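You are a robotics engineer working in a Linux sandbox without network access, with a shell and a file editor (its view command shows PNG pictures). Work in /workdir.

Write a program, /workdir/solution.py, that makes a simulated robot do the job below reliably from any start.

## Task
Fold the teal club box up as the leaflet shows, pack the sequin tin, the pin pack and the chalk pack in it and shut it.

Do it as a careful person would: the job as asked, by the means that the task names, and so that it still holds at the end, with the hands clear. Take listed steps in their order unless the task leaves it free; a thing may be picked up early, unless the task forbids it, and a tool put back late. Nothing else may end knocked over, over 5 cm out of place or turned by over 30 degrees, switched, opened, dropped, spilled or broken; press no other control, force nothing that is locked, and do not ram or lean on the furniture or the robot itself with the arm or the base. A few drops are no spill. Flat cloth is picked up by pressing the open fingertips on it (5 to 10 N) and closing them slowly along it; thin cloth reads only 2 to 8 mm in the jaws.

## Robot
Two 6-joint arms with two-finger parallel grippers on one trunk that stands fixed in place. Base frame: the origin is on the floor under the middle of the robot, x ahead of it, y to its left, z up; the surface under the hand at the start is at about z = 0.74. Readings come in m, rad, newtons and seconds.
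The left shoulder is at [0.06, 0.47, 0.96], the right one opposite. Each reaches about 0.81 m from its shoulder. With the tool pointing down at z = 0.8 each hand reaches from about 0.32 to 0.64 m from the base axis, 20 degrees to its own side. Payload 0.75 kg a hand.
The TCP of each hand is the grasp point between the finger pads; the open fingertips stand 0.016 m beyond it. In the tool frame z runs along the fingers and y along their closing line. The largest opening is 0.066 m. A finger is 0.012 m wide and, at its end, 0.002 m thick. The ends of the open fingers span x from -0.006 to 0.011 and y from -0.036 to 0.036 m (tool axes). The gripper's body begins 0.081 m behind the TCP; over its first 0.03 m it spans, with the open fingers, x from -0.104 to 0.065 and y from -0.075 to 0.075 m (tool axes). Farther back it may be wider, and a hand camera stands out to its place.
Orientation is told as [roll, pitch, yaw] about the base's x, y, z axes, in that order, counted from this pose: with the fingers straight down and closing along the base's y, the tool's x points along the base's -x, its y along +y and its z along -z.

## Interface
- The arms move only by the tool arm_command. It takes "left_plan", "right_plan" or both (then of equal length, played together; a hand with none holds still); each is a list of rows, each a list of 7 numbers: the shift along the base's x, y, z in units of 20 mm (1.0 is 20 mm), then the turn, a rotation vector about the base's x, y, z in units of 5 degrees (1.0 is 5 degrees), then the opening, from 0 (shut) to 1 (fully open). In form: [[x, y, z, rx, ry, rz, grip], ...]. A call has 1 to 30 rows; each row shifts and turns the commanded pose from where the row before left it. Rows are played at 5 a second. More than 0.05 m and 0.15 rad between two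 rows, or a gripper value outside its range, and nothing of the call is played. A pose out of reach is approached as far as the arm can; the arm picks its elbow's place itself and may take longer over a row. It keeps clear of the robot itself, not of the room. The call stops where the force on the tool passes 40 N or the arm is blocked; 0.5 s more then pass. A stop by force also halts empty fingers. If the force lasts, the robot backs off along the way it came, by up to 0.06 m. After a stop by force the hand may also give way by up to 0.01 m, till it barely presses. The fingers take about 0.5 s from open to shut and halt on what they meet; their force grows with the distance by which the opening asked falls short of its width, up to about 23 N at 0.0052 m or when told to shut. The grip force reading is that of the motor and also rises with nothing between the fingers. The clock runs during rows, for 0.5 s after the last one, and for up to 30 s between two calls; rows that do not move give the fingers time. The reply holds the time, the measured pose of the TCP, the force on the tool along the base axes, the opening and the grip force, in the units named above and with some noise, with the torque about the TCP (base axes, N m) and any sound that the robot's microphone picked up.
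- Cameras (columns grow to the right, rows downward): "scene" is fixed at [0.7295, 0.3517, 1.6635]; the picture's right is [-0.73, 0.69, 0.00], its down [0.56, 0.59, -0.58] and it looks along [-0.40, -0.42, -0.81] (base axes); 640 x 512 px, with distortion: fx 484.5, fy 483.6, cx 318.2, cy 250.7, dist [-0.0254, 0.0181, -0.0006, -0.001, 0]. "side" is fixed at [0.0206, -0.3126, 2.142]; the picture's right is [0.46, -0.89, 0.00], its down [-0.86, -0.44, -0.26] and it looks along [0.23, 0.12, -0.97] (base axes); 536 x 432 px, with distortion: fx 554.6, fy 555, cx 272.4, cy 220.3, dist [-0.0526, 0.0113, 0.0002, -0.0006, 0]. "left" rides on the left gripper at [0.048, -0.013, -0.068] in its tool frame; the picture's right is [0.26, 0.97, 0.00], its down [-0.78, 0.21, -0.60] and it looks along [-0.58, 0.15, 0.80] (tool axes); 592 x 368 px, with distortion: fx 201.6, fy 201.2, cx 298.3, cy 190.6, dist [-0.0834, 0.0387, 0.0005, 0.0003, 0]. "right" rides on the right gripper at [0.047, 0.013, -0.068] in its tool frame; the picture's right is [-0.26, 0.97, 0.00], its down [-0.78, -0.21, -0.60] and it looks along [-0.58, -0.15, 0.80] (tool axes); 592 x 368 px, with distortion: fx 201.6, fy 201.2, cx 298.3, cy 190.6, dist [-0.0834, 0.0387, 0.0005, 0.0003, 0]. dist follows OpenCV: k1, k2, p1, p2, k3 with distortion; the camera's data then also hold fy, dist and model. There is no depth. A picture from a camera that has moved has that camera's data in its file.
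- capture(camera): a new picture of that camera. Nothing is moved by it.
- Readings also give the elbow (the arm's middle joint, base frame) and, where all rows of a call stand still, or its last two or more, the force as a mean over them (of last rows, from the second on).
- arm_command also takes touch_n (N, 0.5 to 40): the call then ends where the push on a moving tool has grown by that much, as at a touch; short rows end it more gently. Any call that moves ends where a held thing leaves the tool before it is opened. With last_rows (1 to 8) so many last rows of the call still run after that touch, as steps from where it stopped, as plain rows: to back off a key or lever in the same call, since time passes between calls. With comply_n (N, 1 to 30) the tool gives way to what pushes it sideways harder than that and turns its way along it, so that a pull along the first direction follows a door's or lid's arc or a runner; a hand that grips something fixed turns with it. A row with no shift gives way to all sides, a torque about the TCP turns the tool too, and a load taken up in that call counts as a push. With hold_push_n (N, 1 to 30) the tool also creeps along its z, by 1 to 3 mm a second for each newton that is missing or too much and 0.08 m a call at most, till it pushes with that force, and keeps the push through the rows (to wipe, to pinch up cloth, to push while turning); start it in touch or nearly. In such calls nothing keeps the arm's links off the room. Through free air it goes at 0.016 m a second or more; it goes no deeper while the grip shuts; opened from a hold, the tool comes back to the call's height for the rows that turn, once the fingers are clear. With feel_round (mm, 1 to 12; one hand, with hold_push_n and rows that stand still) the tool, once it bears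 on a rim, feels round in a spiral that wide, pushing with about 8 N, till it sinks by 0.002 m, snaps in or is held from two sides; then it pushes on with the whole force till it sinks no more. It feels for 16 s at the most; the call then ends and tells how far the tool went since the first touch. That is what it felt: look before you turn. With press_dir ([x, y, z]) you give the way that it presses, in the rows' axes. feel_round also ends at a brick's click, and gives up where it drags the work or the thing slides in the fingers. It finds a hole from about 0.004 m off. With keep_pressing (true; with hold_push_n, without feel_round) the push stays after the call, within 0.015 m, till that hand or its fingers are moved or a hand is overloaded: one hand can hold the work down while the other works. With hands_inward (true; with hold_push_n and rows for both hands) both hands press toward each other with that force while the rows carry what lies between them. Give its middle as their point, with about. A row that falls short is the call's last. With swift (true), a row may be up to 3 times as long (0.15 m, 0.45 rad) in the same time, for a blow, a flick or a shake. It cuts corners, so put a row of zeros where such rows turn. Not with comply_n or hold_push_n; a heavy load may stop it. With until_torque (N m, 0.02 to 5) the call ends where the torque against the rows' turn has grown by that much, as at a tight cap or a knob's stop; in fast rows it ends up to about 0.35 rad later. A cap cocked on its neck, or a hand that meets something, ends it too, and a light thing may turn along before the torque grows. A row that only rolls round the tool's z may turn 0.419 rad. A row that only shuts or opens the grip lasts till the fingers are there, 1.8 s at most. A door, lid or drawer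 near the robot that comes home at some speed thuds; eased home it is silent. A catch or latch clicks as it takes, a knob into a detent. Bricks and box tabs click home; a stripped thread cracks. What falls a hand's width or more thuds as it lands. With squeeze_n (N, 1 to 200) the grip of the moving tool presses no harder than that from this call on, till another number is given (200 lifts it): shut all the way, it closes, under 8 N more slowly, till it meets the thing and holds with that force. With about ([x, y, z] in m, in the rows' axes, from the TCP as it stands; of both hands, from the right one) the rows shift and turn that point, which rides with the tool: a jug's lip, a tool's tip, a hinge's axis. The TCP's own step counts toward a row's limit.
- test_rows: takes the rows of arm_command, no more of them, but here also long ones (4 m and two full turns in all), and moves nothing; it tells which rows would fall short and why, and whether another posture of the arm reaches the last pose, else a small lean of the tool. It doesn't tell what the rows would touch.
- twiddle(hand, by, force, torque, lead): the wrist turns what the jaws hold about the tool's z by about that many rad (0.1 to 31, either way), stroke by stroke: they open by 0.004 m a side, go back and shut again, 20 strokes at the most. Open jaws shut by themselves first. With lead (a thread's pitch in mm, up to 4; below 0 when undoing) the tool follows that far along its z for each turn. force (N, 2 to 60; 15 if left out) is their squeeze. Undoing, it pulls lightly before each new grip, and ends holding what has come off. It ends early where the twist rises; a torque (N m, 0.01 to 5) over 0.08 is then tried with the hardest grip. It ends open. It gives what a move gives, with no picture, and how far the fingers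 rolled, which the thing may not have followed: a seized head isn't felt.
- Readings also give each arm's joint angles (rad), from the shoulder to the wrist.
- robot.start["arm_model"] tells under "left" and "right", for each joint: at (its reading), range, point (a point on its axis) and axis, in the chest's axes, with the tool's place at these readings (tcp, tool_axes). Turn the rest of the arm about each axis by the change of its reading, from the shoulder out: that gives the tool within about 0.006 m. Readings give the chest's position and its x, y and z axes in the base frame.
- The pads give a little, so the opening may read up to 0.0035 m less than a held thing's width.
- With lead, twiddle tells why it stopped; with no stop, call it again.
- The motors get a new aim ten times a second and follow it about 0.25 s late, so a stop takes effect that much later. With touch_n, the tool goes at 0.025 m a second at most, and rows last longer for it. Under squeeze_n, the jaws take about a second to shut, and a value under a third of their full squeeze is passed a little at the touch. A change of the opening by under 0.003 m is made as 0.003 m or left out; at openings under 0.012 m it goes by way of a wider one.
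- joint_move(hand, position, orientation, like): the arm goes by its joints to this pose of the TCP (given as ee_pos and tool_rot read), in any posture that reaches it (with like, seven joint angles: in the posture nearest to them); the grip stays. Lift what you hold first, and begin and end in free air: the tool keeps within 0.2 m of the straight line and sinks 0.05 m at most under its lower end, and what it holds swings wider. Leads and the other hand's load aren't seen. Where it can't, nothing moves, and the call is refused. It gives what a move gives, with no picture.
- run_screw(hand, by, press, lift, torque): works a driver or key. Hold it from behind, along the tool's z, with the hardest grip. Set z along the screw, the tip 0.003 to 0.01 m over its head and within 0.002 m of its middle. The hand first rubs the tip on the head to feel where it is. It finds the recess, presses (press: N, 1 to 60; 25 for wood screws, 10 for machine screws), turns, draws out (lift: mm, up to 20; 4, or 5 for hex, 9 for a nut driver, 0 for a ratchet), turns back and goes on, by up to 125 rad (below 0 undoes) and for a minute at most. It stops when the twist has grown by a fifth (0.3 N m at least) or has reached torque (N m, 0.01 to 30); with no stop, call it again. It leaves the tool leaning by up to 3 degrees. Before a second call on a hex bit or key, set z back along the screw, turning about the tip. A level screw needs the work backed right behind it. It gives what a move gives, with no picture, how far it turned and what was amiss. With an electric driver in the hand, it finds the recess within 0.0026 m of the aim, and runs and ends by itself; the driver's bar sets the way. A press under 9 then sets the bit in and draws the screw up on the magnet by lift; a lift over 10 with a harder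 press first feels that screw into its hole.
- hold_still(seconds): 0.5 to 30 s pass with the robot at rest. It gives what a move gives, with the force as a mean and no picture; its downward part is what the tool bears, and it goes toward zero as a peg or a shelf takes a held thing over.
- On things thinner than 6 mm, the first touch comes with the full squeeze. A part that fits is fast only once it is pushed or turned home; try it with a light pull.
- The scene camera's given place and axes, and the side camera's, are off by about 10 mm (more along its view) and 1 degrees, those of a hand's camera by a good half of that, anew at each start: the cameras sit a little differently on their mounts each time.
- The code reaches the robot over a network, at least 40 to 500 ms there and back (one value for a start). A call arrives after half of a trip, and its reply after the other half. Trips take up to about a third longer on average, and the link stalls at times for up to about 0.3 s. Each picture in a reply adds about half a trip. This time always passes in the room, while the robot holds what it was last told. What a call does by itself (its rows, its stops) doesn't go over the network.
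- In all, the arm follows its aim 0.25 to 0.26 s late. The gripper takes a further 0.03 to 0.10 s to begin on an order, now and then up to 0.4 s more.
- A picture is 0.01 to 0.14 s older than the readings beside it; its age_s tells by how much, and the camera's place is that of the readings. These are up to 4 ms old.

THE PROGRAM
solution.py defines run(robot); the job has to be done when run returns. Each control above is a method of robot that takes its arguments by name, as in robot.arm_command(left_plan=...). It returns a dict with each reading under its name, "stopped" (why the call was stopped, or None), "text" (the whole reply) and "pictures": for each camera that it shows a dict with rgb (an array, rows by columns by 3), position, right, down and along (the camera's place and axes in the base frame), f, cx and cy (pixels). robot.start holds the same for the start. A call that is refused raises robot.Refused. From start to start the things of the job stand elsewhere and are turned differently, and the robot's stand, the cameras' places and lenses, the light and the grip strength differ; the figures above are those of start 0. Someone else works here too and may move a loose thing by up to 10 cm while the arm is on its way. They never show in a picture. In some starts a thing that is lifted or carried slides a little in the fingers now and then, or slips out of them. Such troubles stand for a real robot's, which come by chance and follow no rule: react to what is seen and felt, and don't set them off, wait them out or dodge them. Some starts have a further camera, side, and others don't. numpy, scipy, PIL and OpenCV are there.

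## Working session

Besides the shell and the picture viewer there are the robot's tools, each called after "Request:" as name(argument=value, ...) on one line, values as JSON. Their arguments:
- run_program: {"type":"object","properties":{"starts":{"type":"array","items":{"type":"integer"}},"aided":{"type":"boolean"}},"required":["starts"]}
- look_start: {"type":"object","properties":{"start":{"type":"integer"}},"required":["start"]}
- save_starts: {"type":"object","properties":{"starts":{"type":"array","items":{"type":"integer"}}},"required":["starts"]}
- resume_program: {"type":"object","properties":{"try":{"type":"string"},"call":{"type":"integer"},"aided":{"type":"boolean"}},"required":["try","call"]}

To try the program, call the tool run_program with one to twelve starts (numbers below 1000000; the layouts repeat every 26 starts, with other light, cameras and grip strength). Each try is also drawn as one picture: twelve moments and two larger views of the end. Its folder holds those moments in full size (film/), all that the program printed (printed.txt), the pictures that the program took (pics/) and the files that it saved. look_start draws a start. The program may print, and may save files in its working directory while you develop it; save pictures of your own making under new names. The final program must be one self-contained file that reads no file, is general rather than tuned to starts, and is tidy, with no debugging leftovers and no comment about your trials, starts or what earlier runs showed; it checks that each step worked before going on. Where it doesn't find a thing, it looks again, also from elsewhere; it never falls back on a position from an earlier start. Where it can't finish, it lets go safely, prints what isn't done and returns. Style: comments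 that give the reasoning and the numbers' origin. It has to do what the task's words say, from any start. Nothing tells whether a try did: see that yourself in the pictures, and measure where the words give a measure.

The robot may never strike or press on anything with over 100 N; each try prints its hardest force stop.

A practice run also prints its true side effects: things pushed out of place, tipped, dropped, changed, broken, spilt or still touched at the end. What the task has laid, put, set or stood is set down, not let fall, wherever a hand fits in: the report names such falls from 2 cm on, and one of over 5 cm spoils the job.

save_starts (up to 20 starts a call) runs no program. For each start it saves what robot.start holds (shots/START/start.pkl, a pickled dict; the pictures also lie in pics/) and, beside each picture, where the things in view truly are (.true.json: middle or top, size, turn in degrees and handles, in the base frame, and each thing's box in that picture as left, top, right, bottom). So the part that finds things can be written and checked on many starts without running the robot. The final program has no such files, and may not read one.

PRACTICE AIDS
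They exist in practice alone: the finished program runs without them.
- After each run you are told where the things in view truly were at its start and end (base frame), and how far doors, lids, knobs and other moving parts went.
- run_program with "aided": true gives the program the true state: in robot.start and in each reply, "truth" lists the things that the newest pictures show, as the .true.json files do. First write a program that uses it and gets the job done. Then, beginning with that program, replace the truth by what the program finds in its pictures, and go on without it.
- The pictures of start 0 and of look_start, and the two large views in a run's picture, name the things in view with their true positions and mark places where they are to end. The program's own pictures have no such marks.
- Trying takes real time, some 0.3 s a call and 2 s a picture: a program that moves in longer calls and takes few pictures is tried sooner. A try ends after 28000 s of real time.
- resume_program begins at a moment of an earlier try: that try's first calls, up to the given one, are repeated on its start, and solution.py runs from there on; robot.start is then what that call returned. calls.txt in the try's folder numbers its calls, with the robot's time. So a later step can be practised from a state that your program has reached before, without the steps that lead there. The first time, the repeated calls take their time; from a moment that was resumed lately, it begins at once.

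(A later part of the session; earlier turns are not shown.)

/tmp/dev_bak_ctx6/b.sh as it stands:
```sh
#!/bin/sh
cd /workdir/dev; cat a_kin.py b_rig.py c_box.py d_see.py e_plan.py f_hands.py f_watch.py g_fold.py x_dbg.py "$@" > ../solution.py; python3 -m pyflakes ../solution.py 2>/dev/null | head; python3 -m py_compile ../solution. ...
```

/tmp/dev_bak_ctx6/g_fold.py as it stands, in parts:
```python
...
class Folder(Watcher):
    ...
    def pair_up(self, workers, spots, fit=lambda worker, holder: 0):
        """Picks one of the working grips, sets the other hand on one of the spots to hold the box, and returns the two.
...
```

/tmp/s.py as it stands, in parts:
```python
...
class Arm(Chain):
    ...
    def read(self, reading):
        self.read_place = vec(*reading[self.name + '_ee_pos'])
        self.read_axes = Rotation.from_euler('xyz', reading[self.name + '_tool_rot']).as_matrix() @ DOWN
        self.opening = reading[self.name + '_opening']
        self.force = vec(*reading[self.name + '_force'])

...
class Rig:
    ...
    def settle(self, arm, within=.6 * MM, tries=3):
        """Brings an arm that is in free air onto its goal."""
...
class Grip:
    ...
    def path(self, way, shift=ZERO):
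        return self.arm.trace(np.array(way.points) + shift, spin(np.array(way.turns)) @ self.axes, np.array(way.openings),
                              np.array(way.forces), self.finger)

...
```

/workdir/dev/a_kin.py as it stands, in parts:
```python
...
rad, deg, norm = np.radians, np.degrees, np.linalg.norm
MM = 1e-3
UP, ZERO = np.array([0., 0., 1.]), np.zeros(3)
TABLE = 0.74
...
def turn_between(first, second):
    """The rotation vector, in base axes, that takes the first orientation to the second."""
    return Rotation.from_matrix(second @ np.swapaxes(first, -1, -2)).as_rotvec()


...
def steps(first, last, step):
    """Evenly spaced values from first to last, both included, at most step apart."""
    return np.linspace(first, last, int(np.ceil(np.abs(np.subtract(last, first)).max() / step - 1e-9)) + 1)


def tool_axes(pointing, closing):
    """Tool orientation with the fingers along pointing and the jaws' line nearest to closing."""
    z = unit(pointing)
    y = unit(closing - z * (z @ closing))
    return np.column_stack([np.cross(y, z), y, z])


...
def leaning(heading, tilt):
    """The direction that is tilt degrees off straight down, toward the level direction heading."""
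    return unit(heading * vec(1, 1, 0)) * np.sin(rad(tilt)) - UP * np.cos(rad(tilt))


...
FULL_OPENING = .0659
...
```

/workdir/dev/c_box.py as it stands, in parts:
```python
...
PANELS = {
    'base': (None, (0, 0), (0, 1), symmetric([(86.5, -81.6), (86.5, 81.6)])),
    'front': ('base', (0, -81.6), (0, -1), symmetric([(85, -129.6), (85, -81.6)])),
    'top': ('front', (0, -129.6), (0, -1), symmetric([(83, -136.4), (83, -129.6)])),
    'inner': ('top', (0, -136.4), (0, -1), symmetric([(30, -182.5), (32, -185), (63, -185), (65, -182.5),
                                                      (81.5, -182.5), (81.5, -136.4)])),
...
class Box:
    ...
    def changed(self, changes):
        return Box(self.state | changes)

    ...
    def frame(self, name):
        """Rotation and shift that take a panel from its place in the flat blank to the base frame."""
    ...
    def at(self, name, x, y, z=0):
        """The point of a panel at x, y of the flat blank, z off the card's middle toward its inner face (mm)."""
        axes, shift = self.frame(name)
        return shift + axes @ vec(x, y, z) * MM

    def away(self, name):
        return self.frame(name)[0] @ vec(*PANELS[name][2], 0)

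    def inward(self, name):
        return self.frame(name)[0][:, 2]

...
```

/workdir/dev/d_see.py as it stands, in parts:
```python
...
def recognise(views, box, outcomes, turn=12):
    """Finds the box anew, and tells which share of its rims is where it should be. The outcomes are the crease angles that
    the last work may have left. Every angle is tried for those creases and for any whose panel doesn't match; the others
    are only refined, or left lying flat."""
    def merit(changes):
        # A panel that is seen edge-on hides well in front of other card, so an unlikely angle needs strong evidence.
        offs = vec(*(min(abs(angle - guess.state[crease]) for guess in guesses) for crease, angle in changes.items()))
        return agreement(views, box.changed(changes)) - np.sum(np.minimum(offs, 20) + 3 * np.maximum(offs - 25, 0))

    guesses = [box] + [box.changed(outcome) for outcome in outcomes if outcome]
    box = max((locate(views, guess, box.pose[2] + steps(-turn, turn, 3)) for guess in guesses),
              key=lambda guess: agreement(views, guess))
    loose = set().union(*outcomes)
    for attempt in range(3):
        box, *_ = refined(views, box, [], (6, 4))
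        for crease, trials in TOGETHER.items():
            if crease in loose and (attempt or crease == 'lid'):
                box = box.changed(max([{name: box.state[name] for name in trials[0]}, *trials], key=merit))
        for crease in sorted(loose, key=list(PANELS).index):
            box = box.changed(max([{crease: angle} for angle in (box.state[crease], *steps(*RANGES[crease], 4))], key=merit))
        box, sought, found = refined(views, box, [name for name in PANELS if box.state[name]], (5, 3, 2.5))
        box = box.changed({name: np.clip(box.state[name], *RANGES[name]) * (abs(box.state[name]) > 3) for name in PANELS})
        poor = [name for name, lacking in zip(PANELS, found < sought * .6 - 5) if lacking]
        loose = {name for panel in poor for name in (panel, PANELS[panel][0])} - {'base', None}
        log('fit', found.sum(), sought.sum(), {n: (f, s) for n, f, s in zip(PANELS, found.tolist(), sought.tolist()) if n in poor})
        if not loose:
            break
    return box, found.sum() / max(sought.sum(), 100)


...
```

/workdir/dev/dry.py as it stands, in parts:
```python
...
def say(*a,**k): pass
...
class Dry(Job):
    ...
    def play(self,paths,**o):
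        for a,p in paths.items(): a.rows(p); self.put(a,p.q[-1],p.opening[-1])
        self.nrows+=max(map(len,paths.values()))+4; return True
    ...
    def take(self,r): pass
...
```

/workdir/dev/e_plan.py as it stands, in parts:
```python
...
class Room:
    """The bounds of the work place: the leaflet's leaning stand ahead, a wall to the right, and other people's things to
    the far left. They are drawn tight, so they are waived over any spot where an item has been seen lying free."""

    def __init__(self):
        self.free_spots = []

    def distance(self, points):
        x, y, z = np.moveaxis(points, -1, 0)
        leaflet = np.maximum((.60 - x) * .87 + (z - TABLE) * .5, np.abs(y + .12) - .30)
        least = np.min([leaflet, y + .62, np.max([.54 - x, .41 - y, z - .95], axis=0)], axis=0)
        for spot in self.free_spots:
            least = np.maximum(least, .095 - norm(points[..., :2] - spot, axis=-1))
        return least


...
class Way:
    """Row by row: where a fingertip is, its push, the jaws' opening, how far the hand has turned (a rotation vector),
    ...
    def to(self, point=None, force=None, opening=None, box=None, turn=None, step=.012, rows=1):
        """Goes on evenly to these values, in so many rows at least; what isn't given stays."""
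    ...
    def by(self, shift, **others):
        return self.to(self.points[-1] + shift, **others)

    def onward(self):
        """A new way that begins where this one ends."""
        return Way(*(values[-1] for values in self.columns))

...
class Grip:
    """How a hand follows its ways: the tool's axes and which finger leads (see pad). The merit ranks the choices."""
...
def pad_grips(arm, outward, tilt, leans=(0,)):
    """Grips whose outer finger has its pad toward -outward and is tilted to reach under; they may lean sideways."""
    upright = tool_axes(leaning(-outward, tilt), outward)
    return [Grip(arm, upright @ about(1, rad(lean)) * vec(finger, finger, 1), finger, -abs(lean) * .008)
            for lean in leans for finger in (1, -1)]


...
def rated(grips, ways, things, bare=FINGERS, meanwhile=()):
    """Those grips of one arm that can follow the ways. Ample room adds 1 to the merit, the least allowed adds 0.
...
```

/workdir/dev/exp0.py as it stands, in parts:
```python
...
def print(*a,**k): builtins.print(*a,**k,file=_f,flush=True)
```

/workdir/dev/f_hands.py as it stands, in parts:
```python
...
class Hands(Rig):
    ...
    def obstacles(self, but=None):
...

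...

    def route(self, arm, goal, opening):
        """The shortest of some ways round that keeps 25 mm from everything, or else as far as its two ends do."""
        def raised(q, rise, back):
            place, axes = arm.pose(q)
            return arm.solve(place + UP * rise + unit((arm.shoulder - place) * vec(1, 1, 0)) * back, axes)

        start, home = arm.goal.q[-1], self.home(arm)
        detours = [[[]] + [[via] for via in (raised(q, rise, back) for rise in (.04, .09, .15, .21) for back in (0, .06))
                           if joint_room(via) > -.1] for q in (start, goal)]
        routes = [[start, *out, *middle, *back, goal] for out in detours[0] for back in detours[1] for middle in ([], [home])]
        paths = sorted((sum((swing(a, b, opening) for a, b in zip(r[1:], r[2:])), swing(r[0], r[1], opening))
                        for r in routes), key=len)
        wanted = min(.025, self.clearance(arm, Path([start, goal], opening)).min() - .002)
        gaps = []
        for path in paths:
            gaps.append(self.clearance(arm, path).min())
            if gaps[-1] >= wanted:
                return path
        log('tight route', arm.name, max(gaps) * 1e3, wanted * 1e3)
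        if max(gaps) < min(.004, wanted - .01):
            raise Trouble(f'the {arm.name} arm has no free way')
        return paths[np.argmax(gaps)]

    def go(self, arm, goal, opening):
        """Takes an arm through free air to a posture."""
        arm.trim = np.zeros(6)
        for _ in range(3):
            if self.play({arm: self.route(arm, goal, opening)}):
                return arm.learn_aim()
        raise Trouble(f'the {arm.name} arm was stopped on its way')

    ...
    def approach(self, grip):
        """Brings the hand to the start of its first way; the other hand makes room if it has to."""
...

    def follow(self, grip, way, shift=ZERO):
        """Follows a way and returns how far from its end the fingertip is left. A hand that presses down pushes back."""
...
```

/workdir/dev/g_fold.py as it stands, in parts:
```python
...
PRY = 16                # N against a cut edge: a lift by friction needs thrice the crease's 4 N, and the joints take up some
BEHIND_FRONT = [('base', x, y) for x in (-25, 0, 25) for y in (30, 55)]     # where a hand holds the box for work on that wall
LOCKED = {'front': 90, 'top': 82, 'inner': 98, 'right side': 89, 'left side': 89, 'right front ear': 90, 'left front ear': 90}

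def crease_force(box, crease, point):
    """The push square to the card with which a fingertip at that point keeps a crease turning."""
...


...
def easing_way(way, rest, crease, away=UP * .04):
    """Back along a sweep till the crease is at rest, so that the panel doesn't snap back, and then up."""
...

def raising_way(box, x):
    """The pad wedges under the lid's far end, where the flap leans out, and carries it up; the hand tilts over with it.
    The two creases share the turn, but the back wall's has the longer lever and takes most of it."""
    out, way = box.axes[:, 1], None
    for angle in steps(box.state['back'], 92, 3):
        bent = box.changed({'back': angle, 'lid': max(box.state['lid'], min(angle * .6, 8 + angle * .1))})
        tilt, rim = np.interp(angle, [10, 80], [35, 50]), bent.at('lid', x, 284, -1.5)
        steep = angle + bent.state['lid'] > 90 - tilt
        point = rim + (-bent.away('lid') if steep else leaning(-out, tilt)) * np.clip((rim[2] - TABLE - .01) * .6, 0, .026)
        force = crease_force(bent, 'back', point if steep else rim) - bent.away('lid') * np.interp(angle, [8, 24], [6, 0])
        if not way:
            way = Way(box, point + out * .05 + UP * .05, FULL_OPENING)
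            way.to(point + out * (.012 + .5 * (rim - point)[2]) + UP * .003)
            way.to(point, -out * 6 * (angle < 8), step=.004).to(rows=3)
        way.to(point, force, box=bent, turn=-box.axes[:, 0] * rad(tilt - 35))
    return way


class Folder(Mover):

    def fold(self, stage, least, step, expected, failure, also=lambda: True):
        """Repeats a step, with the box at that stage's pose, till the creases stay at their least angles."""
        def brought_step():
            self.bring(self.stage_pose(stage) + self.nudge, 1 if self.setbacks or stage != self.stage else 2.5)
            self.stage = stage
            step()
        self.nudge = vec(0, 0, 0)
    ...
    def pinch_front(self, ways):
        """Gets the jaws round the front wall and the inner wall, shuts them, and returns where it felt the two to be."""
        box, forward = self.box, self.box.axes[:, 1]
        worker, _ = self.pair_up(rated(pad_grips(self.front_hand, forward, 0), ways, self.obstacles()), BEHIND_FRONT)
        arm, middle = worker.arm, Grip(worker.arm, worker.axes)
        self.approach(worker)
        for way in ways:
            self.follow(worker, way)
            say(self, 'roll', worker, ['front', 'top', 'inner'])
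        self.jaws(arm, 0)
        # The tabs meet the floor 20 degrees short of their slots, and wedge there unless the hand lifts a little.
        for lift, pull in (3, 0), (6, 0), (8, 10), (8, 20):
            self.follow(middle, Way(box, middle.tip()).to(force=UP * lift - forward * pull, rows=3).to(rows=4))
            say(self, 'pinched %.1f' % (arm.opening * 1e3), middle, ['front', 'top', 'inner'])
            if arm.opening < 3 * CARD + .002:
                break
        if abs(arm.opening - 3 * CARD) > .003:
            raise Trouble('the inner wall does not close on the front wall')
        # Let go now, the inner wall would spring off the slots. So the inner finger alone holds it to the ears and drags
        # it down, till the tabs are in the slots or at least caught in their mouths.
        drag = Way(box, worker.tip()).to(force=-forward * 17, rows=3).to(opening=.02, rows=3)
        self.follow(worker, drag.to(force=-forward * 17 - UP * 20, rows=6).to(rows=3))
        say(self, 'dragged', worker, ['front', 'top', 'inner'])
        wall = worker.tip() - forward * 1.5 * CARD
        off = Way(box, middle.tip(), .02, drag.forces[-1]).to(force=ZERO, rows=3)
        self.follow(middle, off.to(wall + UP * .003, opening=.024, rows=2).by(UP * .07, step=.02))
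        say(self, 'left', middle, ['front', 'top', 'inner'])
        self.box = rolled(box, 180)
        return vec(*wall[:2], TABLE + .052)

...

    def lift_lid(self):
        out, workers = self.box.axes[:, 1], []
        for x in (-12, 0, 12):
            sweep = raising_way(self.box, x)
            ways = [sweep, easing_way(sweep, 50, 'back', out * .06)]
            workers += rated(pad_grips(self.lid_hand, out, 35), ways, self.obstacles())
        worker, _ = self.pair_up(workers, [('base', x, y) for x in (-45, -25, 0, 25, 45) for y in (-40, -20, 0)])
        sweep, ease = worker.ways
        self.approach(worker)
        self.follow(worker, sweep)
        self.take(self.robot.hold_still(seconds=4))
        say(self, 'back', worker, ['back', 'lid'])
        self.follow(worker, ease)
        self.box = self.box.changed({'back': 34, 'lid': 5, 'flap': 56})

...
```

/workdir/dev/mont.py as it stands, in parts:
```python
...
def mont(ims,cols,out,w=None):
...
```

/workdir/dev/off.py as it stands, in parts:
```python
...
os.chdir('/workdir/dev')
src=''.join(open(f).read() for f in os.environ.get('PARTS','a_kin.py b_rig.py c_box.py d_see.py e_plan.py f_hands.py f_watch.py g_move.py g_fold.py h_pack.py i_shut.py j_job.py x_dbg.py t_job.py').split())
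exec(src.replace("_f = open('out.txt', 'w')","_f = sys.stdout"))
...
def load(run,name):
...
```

View /tmp/m.jpg

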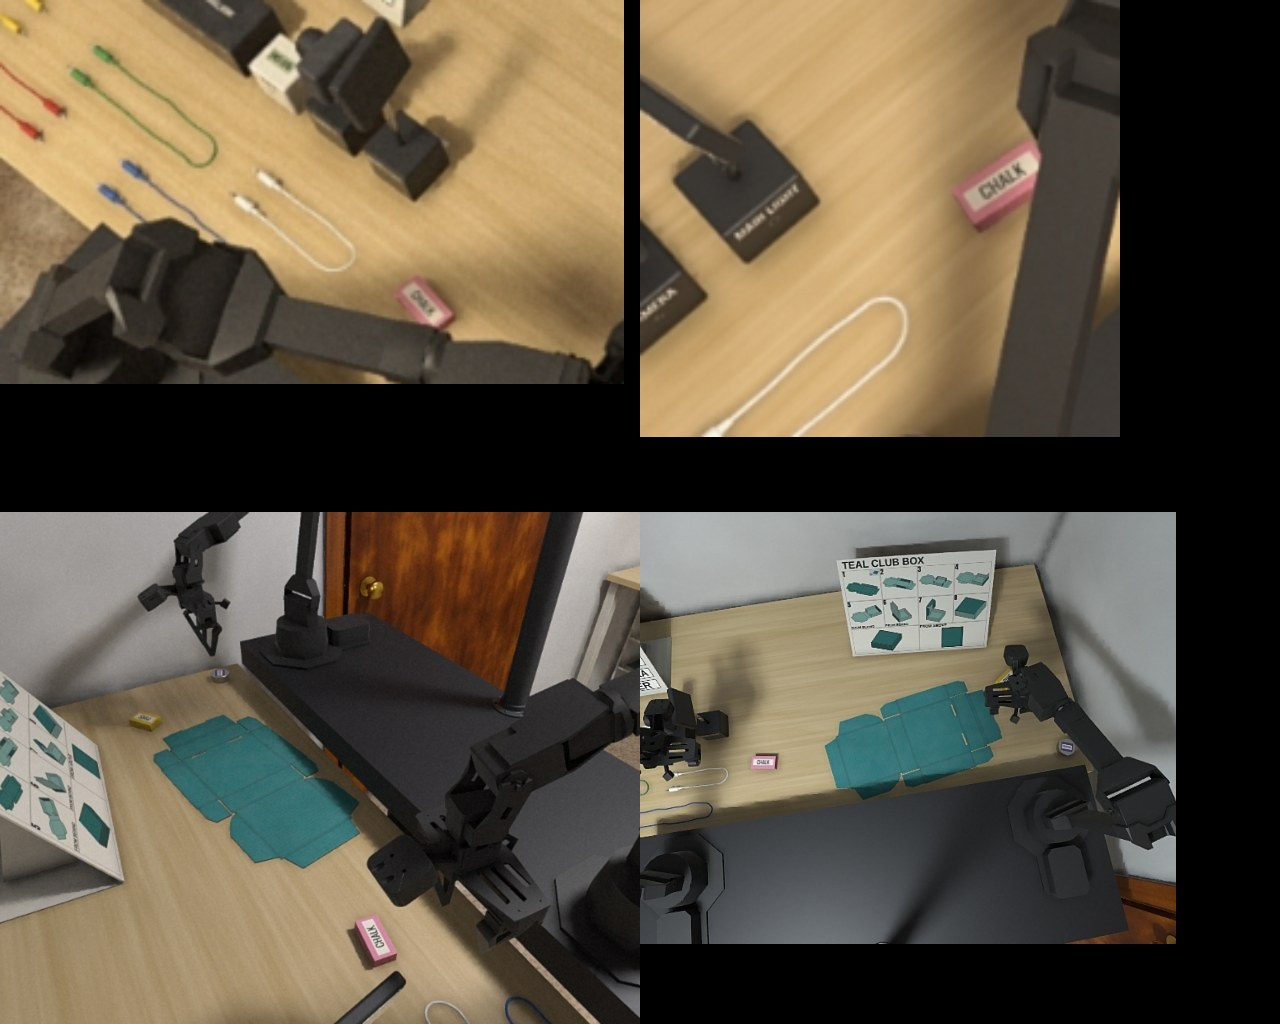

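```bash
cd /workdir; cat > /tmp/tri.py <<'E'
import json,numpy as np,cv2
def ray(f,u,v):
    c=json.load(open(f)); K=np.array([[c['f'],0,c['cx']],[0,c.get('fy',c['f']),c['cy']],[0,0,1]])
    x,y=cv2.undistortPoints(np.float32([[[u,v]]]),K,np.array(c.get('dist',[0]*5),float))[0,0]
    return np.array(c['position']),x*np.array(c['right'])+y*np.array(c['down'])+np.array(c['along'])
def onz(f,u,v,z): p,d=ray(f,u,v); return (p+d*(z-p[2])/d[2]).round(3)
def proj(f,P):
    c=json.load(open(f)); l=(np.array(P)-c['position'])@np.array([c['right'],c['down'],c['along']]).T
    K=np.array([[c['f'],0,c['cx']],[0,c.get('fy',c['f']),c['cy']],[0,0,1]])
    return cv2.projectPoints(l.reshape(-1,3),np.zeros(3),np.zeros(3),K,np.array(c.get('dist',[0]*5),float))[0][:,0]
E
python3 - <<'E'
exec(open('/tmp/tri.py').read())
s='/workdir/shots/6/pics/000_scene.json'
for u,v in [(108,120),(177,198),(108,262),(35,182)]: print('base',onz(s,u/2.4,330+v/2.4,.76))
print('post foot',onz(s,95/2.4,330+172/2.4,.775))
s='/workdir/shots/6/pics/000_side.json'
print('post foot',onz(s,410/2.4,140/2.4,.775))
s='/workdir/runs/081_start1046/pics/055_scene.json'
for z in (.85,.9,.95,1,1.05,1.1,1.15): print('bar end',onz(s,400,466,z))
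import glob
for n in range(26):
  for f in glob.glob('/workdir/shots/%d/pics/000_scene.json'%n):
    p=proj(f,[[.55,.45,.74],[.55,.45,1.1]]); c=json.load(open(f)); print(n,np.round(c['position'],1),p.round().astype(int).tolist(),end=' | ')
E
```

```text
base [0.546 0.41  0.76 ]
base [0.45  0.411 0.76 ]
base [0.446 0.477 0.76 ]
base [0.543 0.479 0.76 ]
post foot [0.506 0.443 0.775]
post foot [0.483 0.421 0.775]
bar end [0.399 0.383 0.85 ]
bar end [0.421 0.403 0.9  ]
bar end [0.442 0.423 0.95 ]
bar end [0.464 0.443 1.   ]
bar end [0.485 0.463 1.05 ]
bar end [0.507 0.484 1.1  ]
bar end [0.529 0.504 1.15 ]
0 [0.7 0.4 1.7] [[440, 554], [512, 530]] | 1 [0.2 0.4 1.6] [[98, 555], [-50, 538]] | 2 [0.3 0.6 1.5] [[160, 580], [62, 434]] | 3 [0.5 0.9 1.7] [[258, 520], [237, 375]] | 4 [0.  1.2 1.9] [[177, 444], [149, 315]] | 5 [-0.6  0.9  1.8] [[106, 365], [73, 231]] | 6 [-0.2  0.5  1.9] [[29, 397], [-55, 298]] | 7 [-0.5  0.7  1.9] [[82, 380], [39, 258]] | 8 [0.4 0.6 1.5] [[227, 565], [164, 467]] | 9 [0.8 0.9 1.6] [[372, 514], [388, 318]] | 10 [0.1 1.  1.6] [[144, 479], [99, 301]] | 11 [0.5 0.6 1.5] [[260, 611], [218, 542]] | 12 [-0.2  0.8  2.3] [[113, 397], [68, 326]] | 13 [0.2 0.7 1.4] [[22, 556], [-137, 317]] | 14 [0.5 0.6 1.4] [[182, 640], [85, 455]] | 15 [-0.1  0.5  1.9] [[31, 468], [-65, 376]] | 16 [-0.4  0.8  2. ] [[112, 415], [73, 297]] | 17 [0.3 0.6 1.5] [[158, 577], [63, 418]] | 18 [0.1 0.6 1.9] [[85, 497], [3, 408]] | 19 [0.7 0.4 1.6] [[422, 525], [491, 519]] | 20 [0.2 0.9 1.5] [[147, 505], [97, 284]] | 21 [0.1 0.5 1.4] [[56, 544], [-80, 314]] | 22 [-0.2  0.3  1.9] [[-5, 422], [-111, 332]] | 23 [ 0.8 -0.4  1.6] [[561, 194], [645, 49]] | 24 [0.7 0.4 1.6] [[410, 544], [476, 525]] | 25 [ 0.9 -0.5  1.7] [[609, 233], [698, 99]] | 
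```

```bash
cd /workdir; python3 - <<'E'
exec(open('/tmp/tri.py').read())
import sys; sys.path.insert(0,'dev'); from mont import mont
ims=[]
for n in (4,5,7,16,12,23,25,9):
    f='/workdir/shots/%d/pics/000_scene'%n; im=cv2.imread(f+'.png'); k=2.2
    c=proj(f+'.json',[[.55,.45,.92]])[0]; x0=int(np.clip(c[0]-90,0,460)); y0=int(np.clip(c[1]-120,0,272))
    im=cv2.resize(im[y0:y0+240,x0:x0+180],None,fx=k,fy=k,interpolation=cv2.INTER_CUBIC)
    for x,y in ((.5,.44),(.6,.44)):
        P=(proj(f+'.json',[[x,y,z] for z in np.arange(.74,1.15,.1)])-[x0,y0])*k
        for p in P: cv2.circle(im,tuple(p.astype(int).tolist()),3,(0,0,255) if x==.5 else (0,255,0),-1)
    cv2.putText(im,str(n),(5,20),0,.7,(255,0,0),2); ims.append(im)
mont(ims,4,'/tmp/m.jpg')
E
```

```text
(no output)
```

View /tmp/m.jpg

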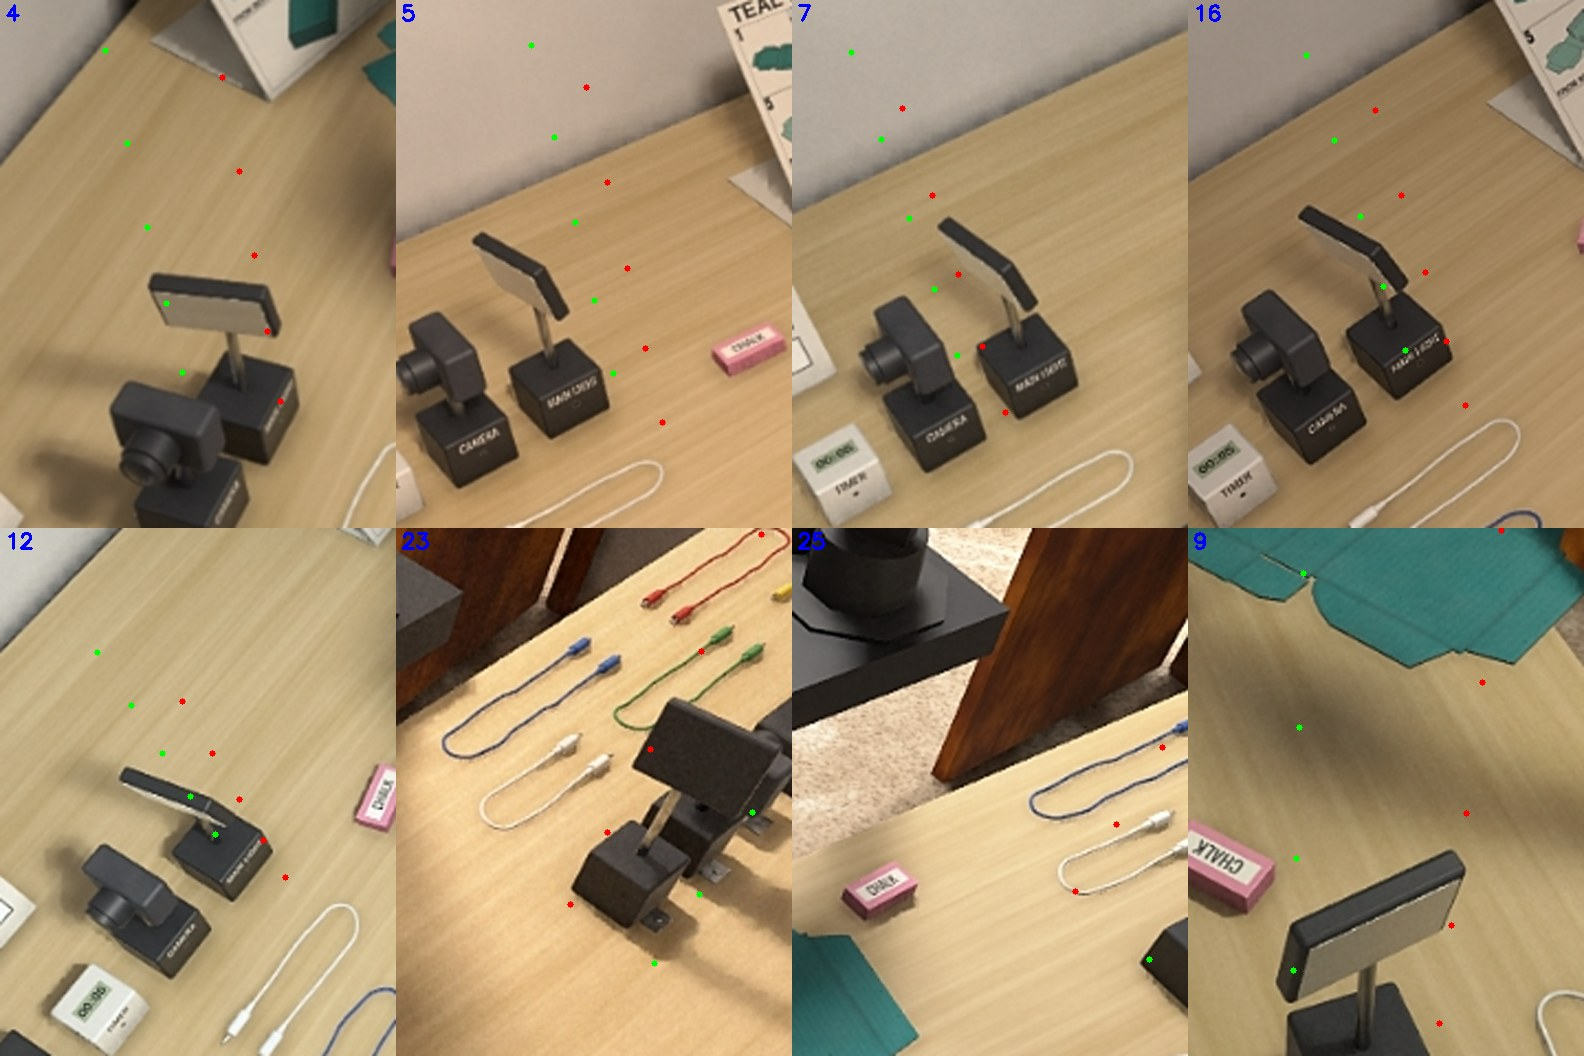

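```bash
cd /workdir/dev; cp g_fold.py old/g_fold_081.py; cat > ed.py <<'E'
def sub(f, *pairs):
    t = open('/workdir/dev/' + f).read()
    for a, b in pairs:
        assert t.count(a) == 1, (f, a, t.count(a))
        t = t.replace(a, b)
    open('/workdir/dev/' + f, 'w').write(t)
def between(f, first, last, new):
    t = open('/workdir/dev/' + f).read(); i = t.index(first); j = t.index(last, i) if last else len(t)
    open('/workdir/dev/' + f, 'w').write(t[:i] + new + t[j:])
E
python3 - <<'E'
from ed import *
sub('e_plan.py', ("np.max([.54 - x, .41 - y, z - .95], axis=0)", "np.max([.42 - x, .40 - y, z - .98], axis=0)"),
    ("a wall to the right, and other people's things to\n    the far left.", "a wall to the right, and a studio light with its\n    kit to the far left."))
sub('f_hands.py',
    ("    def route(self, arm, goal, opening):\n        \"\"\"The shortest of some ways round that keeps 25 mm from everything, or else as far as its two ends do.\"\"\"",
     "    def route(self, arm, goal, opening, attempt):\n        \"\"\"The shortest of some ways round that keeps 25 mm from everything, or else as far as its two ends do.\n        Each further attempt does without the shortest third of them, so as not to meet the same thing again.\"\"\""),
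    ("                        for r in routes), key=len)\n", "                        for r in routes), key=len)[len(routes) * attempt // 3:]\n"),
    ("        for _ in range(3):\n            if self.play({arm: self.route(arm, goal, opening)}):", "        for attempt in range(3):\n            if self.play({arm: self.route(arm, goal, opening, attempt)}):"))
sub('g_fold.py',
    ("        self.follow(middle, off.to(wall + UP * .003, opening=.024, rows=2).by(UP * .07, step=.02))\n",
     "        # The jaws open wide before they rise, or a wall that springs open would wedge in them and lift the box.\n"
     "        off.to(wall + UP * .003, opening=.024, rows=2).to(opening=FULL_OPENING, rows=4)\n"
     "        self.follow(middle, off.by(UP * .07, step=.02))\n"))
between('g_fold.py', 'def raising_way(', 'class Folder', '''def tilting_ways(box, wing, top):
    """The jaws take a wing and turn the lid by it about the back wall's crease. They pull a little all the while: a push
    along the lid would buckle its own crease, and a crease that has once been folded stays the softer one."""
    def turn_on(way, angle, pull):
        bent = box.changed({'back': angle, 'lid': np.interp(angle, [box.state['back'], top], [box.state['lid'], 0])})
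        point = bent.at(wing, *spot)
        way.to(point, (crease_force(bent, 'back', point) + bent.away('lid') * 3) * pull, box=bent,
               turn=turn_between(box.frame('lid')[0], bent.frame('lid')[0]))

    spot = PANELS[wing][2][0] * 97, 205
    down = Way(box, box.at(wing, *spot) + box.inward('lid') * .06, .03).to(box.at(wing, *spot))
    tilt = down.onward().to(opening=0., rows=4)
    for angle in steps(box.state['back'], top, 3)[1:]:
        turn_on(tilt, angle, 1)
    off = tilt.onward()
    for angle in steps(top, top / 2, 5)[1:]:
        turn_on(off, angle, 0)
    return [down, tilt, off.to(opening=.03, rows=4).by(UP * .07, step=.02)]


def raising_way(box, x):
    """The pad goes under the lid's raised far end and carries it up; the hand tilts over with it. The pad keeps its depth,
    since the rim would jam if it had to slide up it. The lid's own crease gives by some 13 degrees meanwhile."""
    out, way, under = box.axes[:, 1], None, min(box.at('lid', x, 284)[2] - TABLE - .002, .026)
    for angle in steps(box.state['back'], 92, 3):
        bent = box.changed({'back': angle, 'lid': max(box.state['lid'], min((angle - box.state['back']) * .6, 8 + angle * .1))})
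        tilt, rim = np.interp(angle, [10, 80], [35, 50]), bent.at('lid', x, 284, -1.5)
        steep = angle + bent.state['lid'] > 90 - tilt
        point = rim + (-bent.away('lid') if steep else leaning(-out, tilt)) * under
        if not way:
            way = Way(box, point + out * .05 + UP * .05, FULL_OPENING).to(point + out * .03).to(point, step=.005)
        way.to(point, crease_force(bent, 'back', point if steep else rim), box=bent, turn=-box.axes[:, 0] * rad(tilt - 35))
    return way


''')
between('g_fold.py', '    def lift_lid(', None, '''    def tilt_lid(self):
        workers = []
        for wing in 'right wing', 'left wing':
            # The wing stays as the jaws have held it, so they hold it a little past upright.
            box = self.box.changed({wing: 93})
            grips = [Grip(self.lid_hand, tool_axes(-box.away(wing) - box.away('lid') * np.tan(rad(lean)), box.inward(wing) * way))
                     for lean in range(10, 51, 10) for way in (1, -1)]
            workers += rated(grips, tilting_ways(box, wing, 56), self.obstacles())
        worker, _ = self.pair_up(workers, BEFORE_BACK)
        down, tilt, off = worker.ways
        self.approach(worker)
        self.follow(worker, down)
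        self.settle(worker.arm, 1.5 * MM)
        self.follow(worker, tilt)
        self.take(self.robot.hold_still(seconds=6))
        say(self, 'tilt', worker, ['back', 'lid', 'left wing', 'right wing'])
        self.follow(worker, off)
        self.box = self.box.changed({'back': 14, 'lid': 0})

    def lift_lid(self):
        out, workers = self.box.axes[:, 1], []
        for x in (-12, 0, 12):
            sweep = raising_way(self.box, x)
            ways = [sweep, easing_way(sweep, 50, 'back', out * .06)]
            workers += rated(pad_grips(self.lid_hand, out, 35), ways, self.obstacles())
        worker, _ = self.pair_up(workers, BEFORE_BACK)
        sweep, ease = worker.ways
        self.approach(worker)
        self.follow(worker, sweep)
        self.take(self.robot.hold_still(seconds=4))
        say(self, 'back', worker, ['back', 'lid'])
        self.follow(worker, ease)
        self.box = self.box.changed({'back': 34, 'lid': 5, 'flap': 56})

    def fold_back(self):
        """A hand that holds a wing cannot turn far enough, so that only opens a gap for the stroke from below."""
        def gapes():
            return self.box.at('lid', 0, 284)[2] > TABLE + .022 and self.box.state['lid'] < self.box.state['back'] + 20
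        self.fold('lid', {}, self.tilt_lid, {'back': 14, 'lid': 0}, 'the lid does not come off the table', gapes)
        self.fold('lid', {'back': 24}, lambda: self.lift_lid() if gapes() else self.tilt_lid(),
                  {'back': 34, 'lid': 5, 'flap': 56}, 'the back wall does not stay up')
''')
sub('g_fold.py', ("BEHIND_FRONT = [('base', x, y) for x in (-25, 0, 25) for y in (30, 55)]     # where a hand holds the box for work on that wall\n",
 "# Where a hand holds the box for work on the front wall and on the back wall.\nBEHIND_FRONT = [('base', x, y) for x in (-25, 0, 25) for y in (30, 55)]\nBEFORE_BACK = [('base', x, y) for x in (-45, -25, 0, 25, 45) for y in (-40, -20, 0)]\n"))
E
python3 - <<'E'
exec(open('/tmp/tri.py').read())
s='/workdir/runs/081_start1046/pics/056_side.json'
print([onz(s,u,v,.74) for u,v in ((210,143),(348,138))])
E
for p in "6 0" "5 19"; do (timeout 500 python3 dry.py $p > "/tmp/dry_${p% *}.txt" 2>&1 &) ; done; sleep 75; grep -h -i "START\|TROUBLE\|Error\|tight\|SETBACK\|=== shut" /tmp/dry_6.txt /tmp/dry_5.txt; grep -A22 "=== wings" /tmp/dry_6.txt | grep "pair\|START"
```

```text
[array([ 0.639, -0.016,  0.74 ]), array([ 0.589, -0.446,  0.74 ])]
START 6
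tight route right -0.93 6.07
tight route right -0.93 6.07
=== shut cpu 23.32 rows 4522
START 0
=== shut cpu 46.33 rows 4564
START 5
=== shut cpu 22.29 rows 4570
START 19
=== shut cpu 45.59 rows 4517
pair 1 889 1.22 left 0.22 1.0 69.01
pair 3 201 1.46 left 0.85 0.61 47.98
pair 3 8 1.34 left 0.34 1.0 122.87
START 0
pair 1 889 1.22 right 0.22 1.0 72.69
pair 3 201 1.46 right 0.85 0.61 47.98
pair 4 8 1.81 right 0.81 1.0 124.49
```

```bash
cd /workdir/dev; ls -la; wc -l *.py; cat b.sh; cat t_back.py; cat queue.txt
```

```text
total 432
drwxr-xr-x 3 agent agent  4096 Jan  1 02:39 .
drwxr-xr-x 8 agent agent  4096 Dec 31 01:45 ..
-rw-r--r-- 1 agent agent  8364 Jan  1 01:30 a_kin.py
-rw-r--r-- 1 agent agent  1893 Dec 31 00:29 arms0.py
-rwxr-xr-x 1 agent agent   272 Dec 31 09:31 b.sh
-rw-r--r-- 1 agent agent  8704 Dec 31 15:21 b_rig.py
-rw-r--r-- 1 agent agent  1541 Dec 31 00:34 box0.py
-rw-r--r-- 1 agent agent  7235 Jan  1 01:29 c_box.py
-rw-r--r-- 1 agent agent  1117 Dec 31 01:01 cal1.py
-rw-r--r-- 1 agent agent  2010 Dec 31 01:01 cal2.py
-rw-r--r-- 1 agent agent   969 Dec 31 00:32 cam.py
-rw-r--r-- 1 agent agent   551 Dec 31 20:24 d2.py
-rw-r--r-- 1 agent agent 22582 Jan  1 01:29 d_see.py
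-rw-r--r-- 1 agent agent  1383 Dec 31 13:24 data.py
-rwxr-xr-x 1 agent agent   398 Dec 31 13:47 dg.sh
-rw-r--r-- 1 agent agent  2948 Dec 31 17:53 dry.py
-rw-r--r-- 1 agent agent  9158 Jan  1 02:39 e_plan.py
-rw-r--r-- 1 agent agent   406 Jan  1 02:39 ed.py
-rw-r--r-- 1 agent agent  1443 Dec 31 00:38 exp0.py
-rw-r--r-- 1 agent agent  6889 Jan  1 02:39 f_hands.py
-rw-r--r-- 1 agent agent  9546 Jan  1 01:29 f_watch.py
-rw-r--r-- 1 agent agent   478 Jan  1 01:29 fin.py
-rw-r--r-- 1 agent agent 24663 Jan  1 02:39 g_fold.py
-rw-r--r-- 1 agent agent  6738 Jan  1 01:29 g_move.py
-rw-r--r-- 1 agent agent  1545 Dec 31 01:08 grip1.py
-rw-r--r-- 1 agent agent  8227 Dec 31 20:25 h_pack.py
-rw-r--r-- 1 agent agent  7343 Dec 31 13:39 i_shut.py
-rw-r--r-- 1 agent agent  2241 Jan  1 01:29 j_job.py
-rw-r--r-- 1 agent agent   663 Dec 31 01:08 k1.py
-rw-r--r-- 1 agent agent  1941 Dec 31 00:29 kin.py
-rw-r--r-- 1 agent agent   432 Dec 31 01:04 lag1.py
-rw-r--r-- 1 agent agent  1010 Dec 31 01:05 lag2.py
-rw-r--r-- 1 agent agent   538 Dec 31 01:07 lag3.py
-rw-r--r-- 1 agent agent   719 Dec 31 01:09 lay.py
-rw-r--r-- 1 agent agent  1487 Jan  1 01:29 lint.py
-rw-r--r-- 1 agent agent   751 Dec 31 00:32 mont.py
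-rw-r--r-- 1 agent agent   387 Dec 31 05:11 o1.py
-rw-r--r-- 1 agent agent  1168 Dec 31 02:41 o_ear.py
-rw-r--r-- 1 agent agent  1027 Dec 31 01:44 o_map.py
-rw-r--r-- 1 agent agent  1256 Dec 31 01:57 o_map2.py
-rw-r--r-- 1 agent agent   640 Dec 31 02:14 o_map3.py
-rw-r--r-- 1 agent agent   493 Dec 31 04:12 o_rec.py
-rw-r--r-- 1 agent agent   926 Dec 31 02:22 o_stiff.py
-rw-r--r-- 1 agent agent  1383 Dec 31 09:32 off.py
drwxr-xr-x 2 agent agent  4096 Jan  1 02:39 old
-rw-r--r-- 1 agent agent     0 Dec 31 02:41 out.txt
-rw-r--r-- 1 agent agent  3171 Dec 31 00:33 outl.py
-rw-r--r-- 1 agent agent  2437 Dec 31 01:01 outl_lib.py
-rw-r--r-- 1 agent agent     0 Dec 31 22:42 queue.txt
-rw-r--r-- 1 agent agent  1923 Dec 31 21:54 reg.py
-rw-r--r-- 1 agent agent   108 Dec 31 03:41 t5.py
-rw-r--r-- 1 agent agent  3608 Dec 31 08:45 t6.py
-rw-r--r-- 1 agent agent  4776 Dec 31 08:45 t6_shut.py
-rw-r--r-- 1 agent agent  3608 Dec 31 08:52 t6_tuck.py
-rw-r--r-- 1 agent agent  1587 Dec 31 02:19 t7.py
-rw-r--r-- 1 agent agent    64 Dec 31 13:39 t_all.py
-rw-r--r-- 1 agent agent   820 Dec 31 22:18 t_back.py
-rw-r--r-- 1 agent agent   584 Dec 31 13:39 t_job.py
-rw-r--r-- 1 agent agent  2557 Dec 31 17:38 t_pry.py
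-rw-r--r-- 1 agent agent   591 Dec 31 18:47 t_roll.py
-rw-r--r-- 1 agent agent   712 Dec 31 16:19 t_roll2.py
-rw-r--r-- 1 agent agent  2264 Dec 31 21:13 t_side.py
-rw-r--r-- 1 agent agent   961 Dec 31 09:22 t_survey.py
-rw-r--r-- 1 agent agent   532 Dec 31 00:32 util.py
-rw-r--r-- 1 agent agent   446 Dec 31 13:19 v1.py
-rw-r--r-- 1 agent agent   887 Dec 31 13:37 v10.py
-rw-r--r-- 1 agent agent   508 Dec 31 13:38 v11.py
-rw-r--r-- 1 agent agent   522 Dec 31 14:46 v12.py
-rw-r--r-- 1 agent agent   401 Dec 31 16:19 v13.py
-rw-r--r-- 1 agent agent   609 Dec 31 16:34 v14.py
-rw-r--r-- 1 agent agent   618 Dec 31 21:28 v15.py
-rw-r--r-- 1 agent agent   783 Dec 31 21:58 v16.py
-rw-r--r-- 1 agent agent   919 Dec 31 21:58 v17.py
-rw-r--r-- 1 agent agent   836 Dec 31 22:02 v18.py
-rw-r--r-- 1 agent agent   449 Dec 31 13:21 v2.py
-rw-r--r-- 1 agent agent   992 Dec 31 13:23 v3.py
-rw-r--r-- 1 agent agent   780 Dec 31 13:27 v4.py
-rw-r--r-- 1 agent agent   912 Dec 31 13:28 v5.py
-rw-r--r-- 1 agent agent   717 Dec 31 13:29 v6.py
-rw-r--r-- 1 agent agent  1099 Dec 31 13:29 v7.py
-rw-r--r-- 1 agent agent  1637 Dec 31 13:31 v8.py
-rw-r--r-- 1 agent agent  1266 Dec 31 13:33 v9.py
-rw-r--r-- 1 agent agent  6076 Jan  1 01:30 x_dbg.py
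   175 a_kin.py
    35 arms0.py
   174 b_rig.py
    19 box0.py
   151 c_box.py
    20 cal1.py
    38 cal2.py
    16 cam.py
    10 d2.py
   382 d_see.py
    27 data.py
    50 dry.py
   187 e_plan.py
     9 ed.py
    23 exp0.py
   128 f_hands.py
   175 f_watch.py
     7 fin.py
   414 g_fold.py
   139 g_move.py
    20 grip1.py
   148 h_pack.py
   141 i_shut.py
    59 j_job.py
    15 k1.py
    36 kin.py
    10 lag1.py
    19 lag2.py
    13 lag3.py
    11 lay.py
    27 lint.py
    15 mont.py
     5 o1.py
    18 o_ear.py
    15 o_map.py
    20 o_map2.py
    11 o_map3.py
    11 o_rec.py
    16 o_stiff.py
    18 off.py
    55 outl.py
    40 outl_lib.py
    31 reg.py
     4 t5.py
    47 t6.py
    66 t6_shut.py
    47 t6_tuck.py
    20 t7.py
     1 t_all.py
    11 t_back.py
    11 t_job.py
    35 t_pry.py
    10 t_roll.py
    11 t_roll2.py
    35 t_side.py
    12 t_survey.py
    11 util.py
    11 v1.py
    15 v10.py
     9 v11.py
     9 v12.py
     8 v13.py
    10 v14.py
     9 v15.py
    13 v16.py
    13 v17.py
    14 v18.py
    10 v2.py
    18 v3.py
    11 v4.py
    14 v5.py
    15 v6.py
    17 v7.py
    21 v8.py
    16 v9.py
    73 x_dbg.py
  3560 total
#!/bin/sh
cd /workdir/dev; cat a_kin.py b_rig.py c_box.py d_see.py e_plan.py f_hands.py f_watch.py g_move.py g_fold.py h_pack.py i_shut.py j_job.py x_dbg.py "$@" > ../solution.py; python3 -m pyflakes ../solution.py 2>/dev/null | head; python3 -m py_compile ../solution.py
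def main(robot):
    run, P = queued()
    job = restore(robot, run, "wings"); job.seen=job.box; job.doubted=None; job.holds.clear()
    for arm in job.arms.values(): arm.aim, arm.aim_doubt, arm.goal, arm.trim = (arm.read_place, arm.read_axes), vec(1, 1), Path(arm.q, arm.opening), np.zeros(6)
    def follow(grip, way, shift=ZERO):
        if len(way.points) < 35: return Job.follow(job, grip, way, shift)
        for p in way.pieces(4):
            m = Job.follow(job, grip, p, shift); job.take(job.robot.hold_still(seconds=.5)); truth(job.robot.capture(camera='scene')); say(job, 'r %.0f %.0f'%(p.boxes[-1].state['back'],p.boxes[-1].state['lid']), grip, ['back', 'lid', 'flap'])
        return m
    if P.get('trace'): job.follow = follow
    job.lift_lid(); job.look({'back': 34, 'lid': 5, 'flap': 56}); log('DONE')
```

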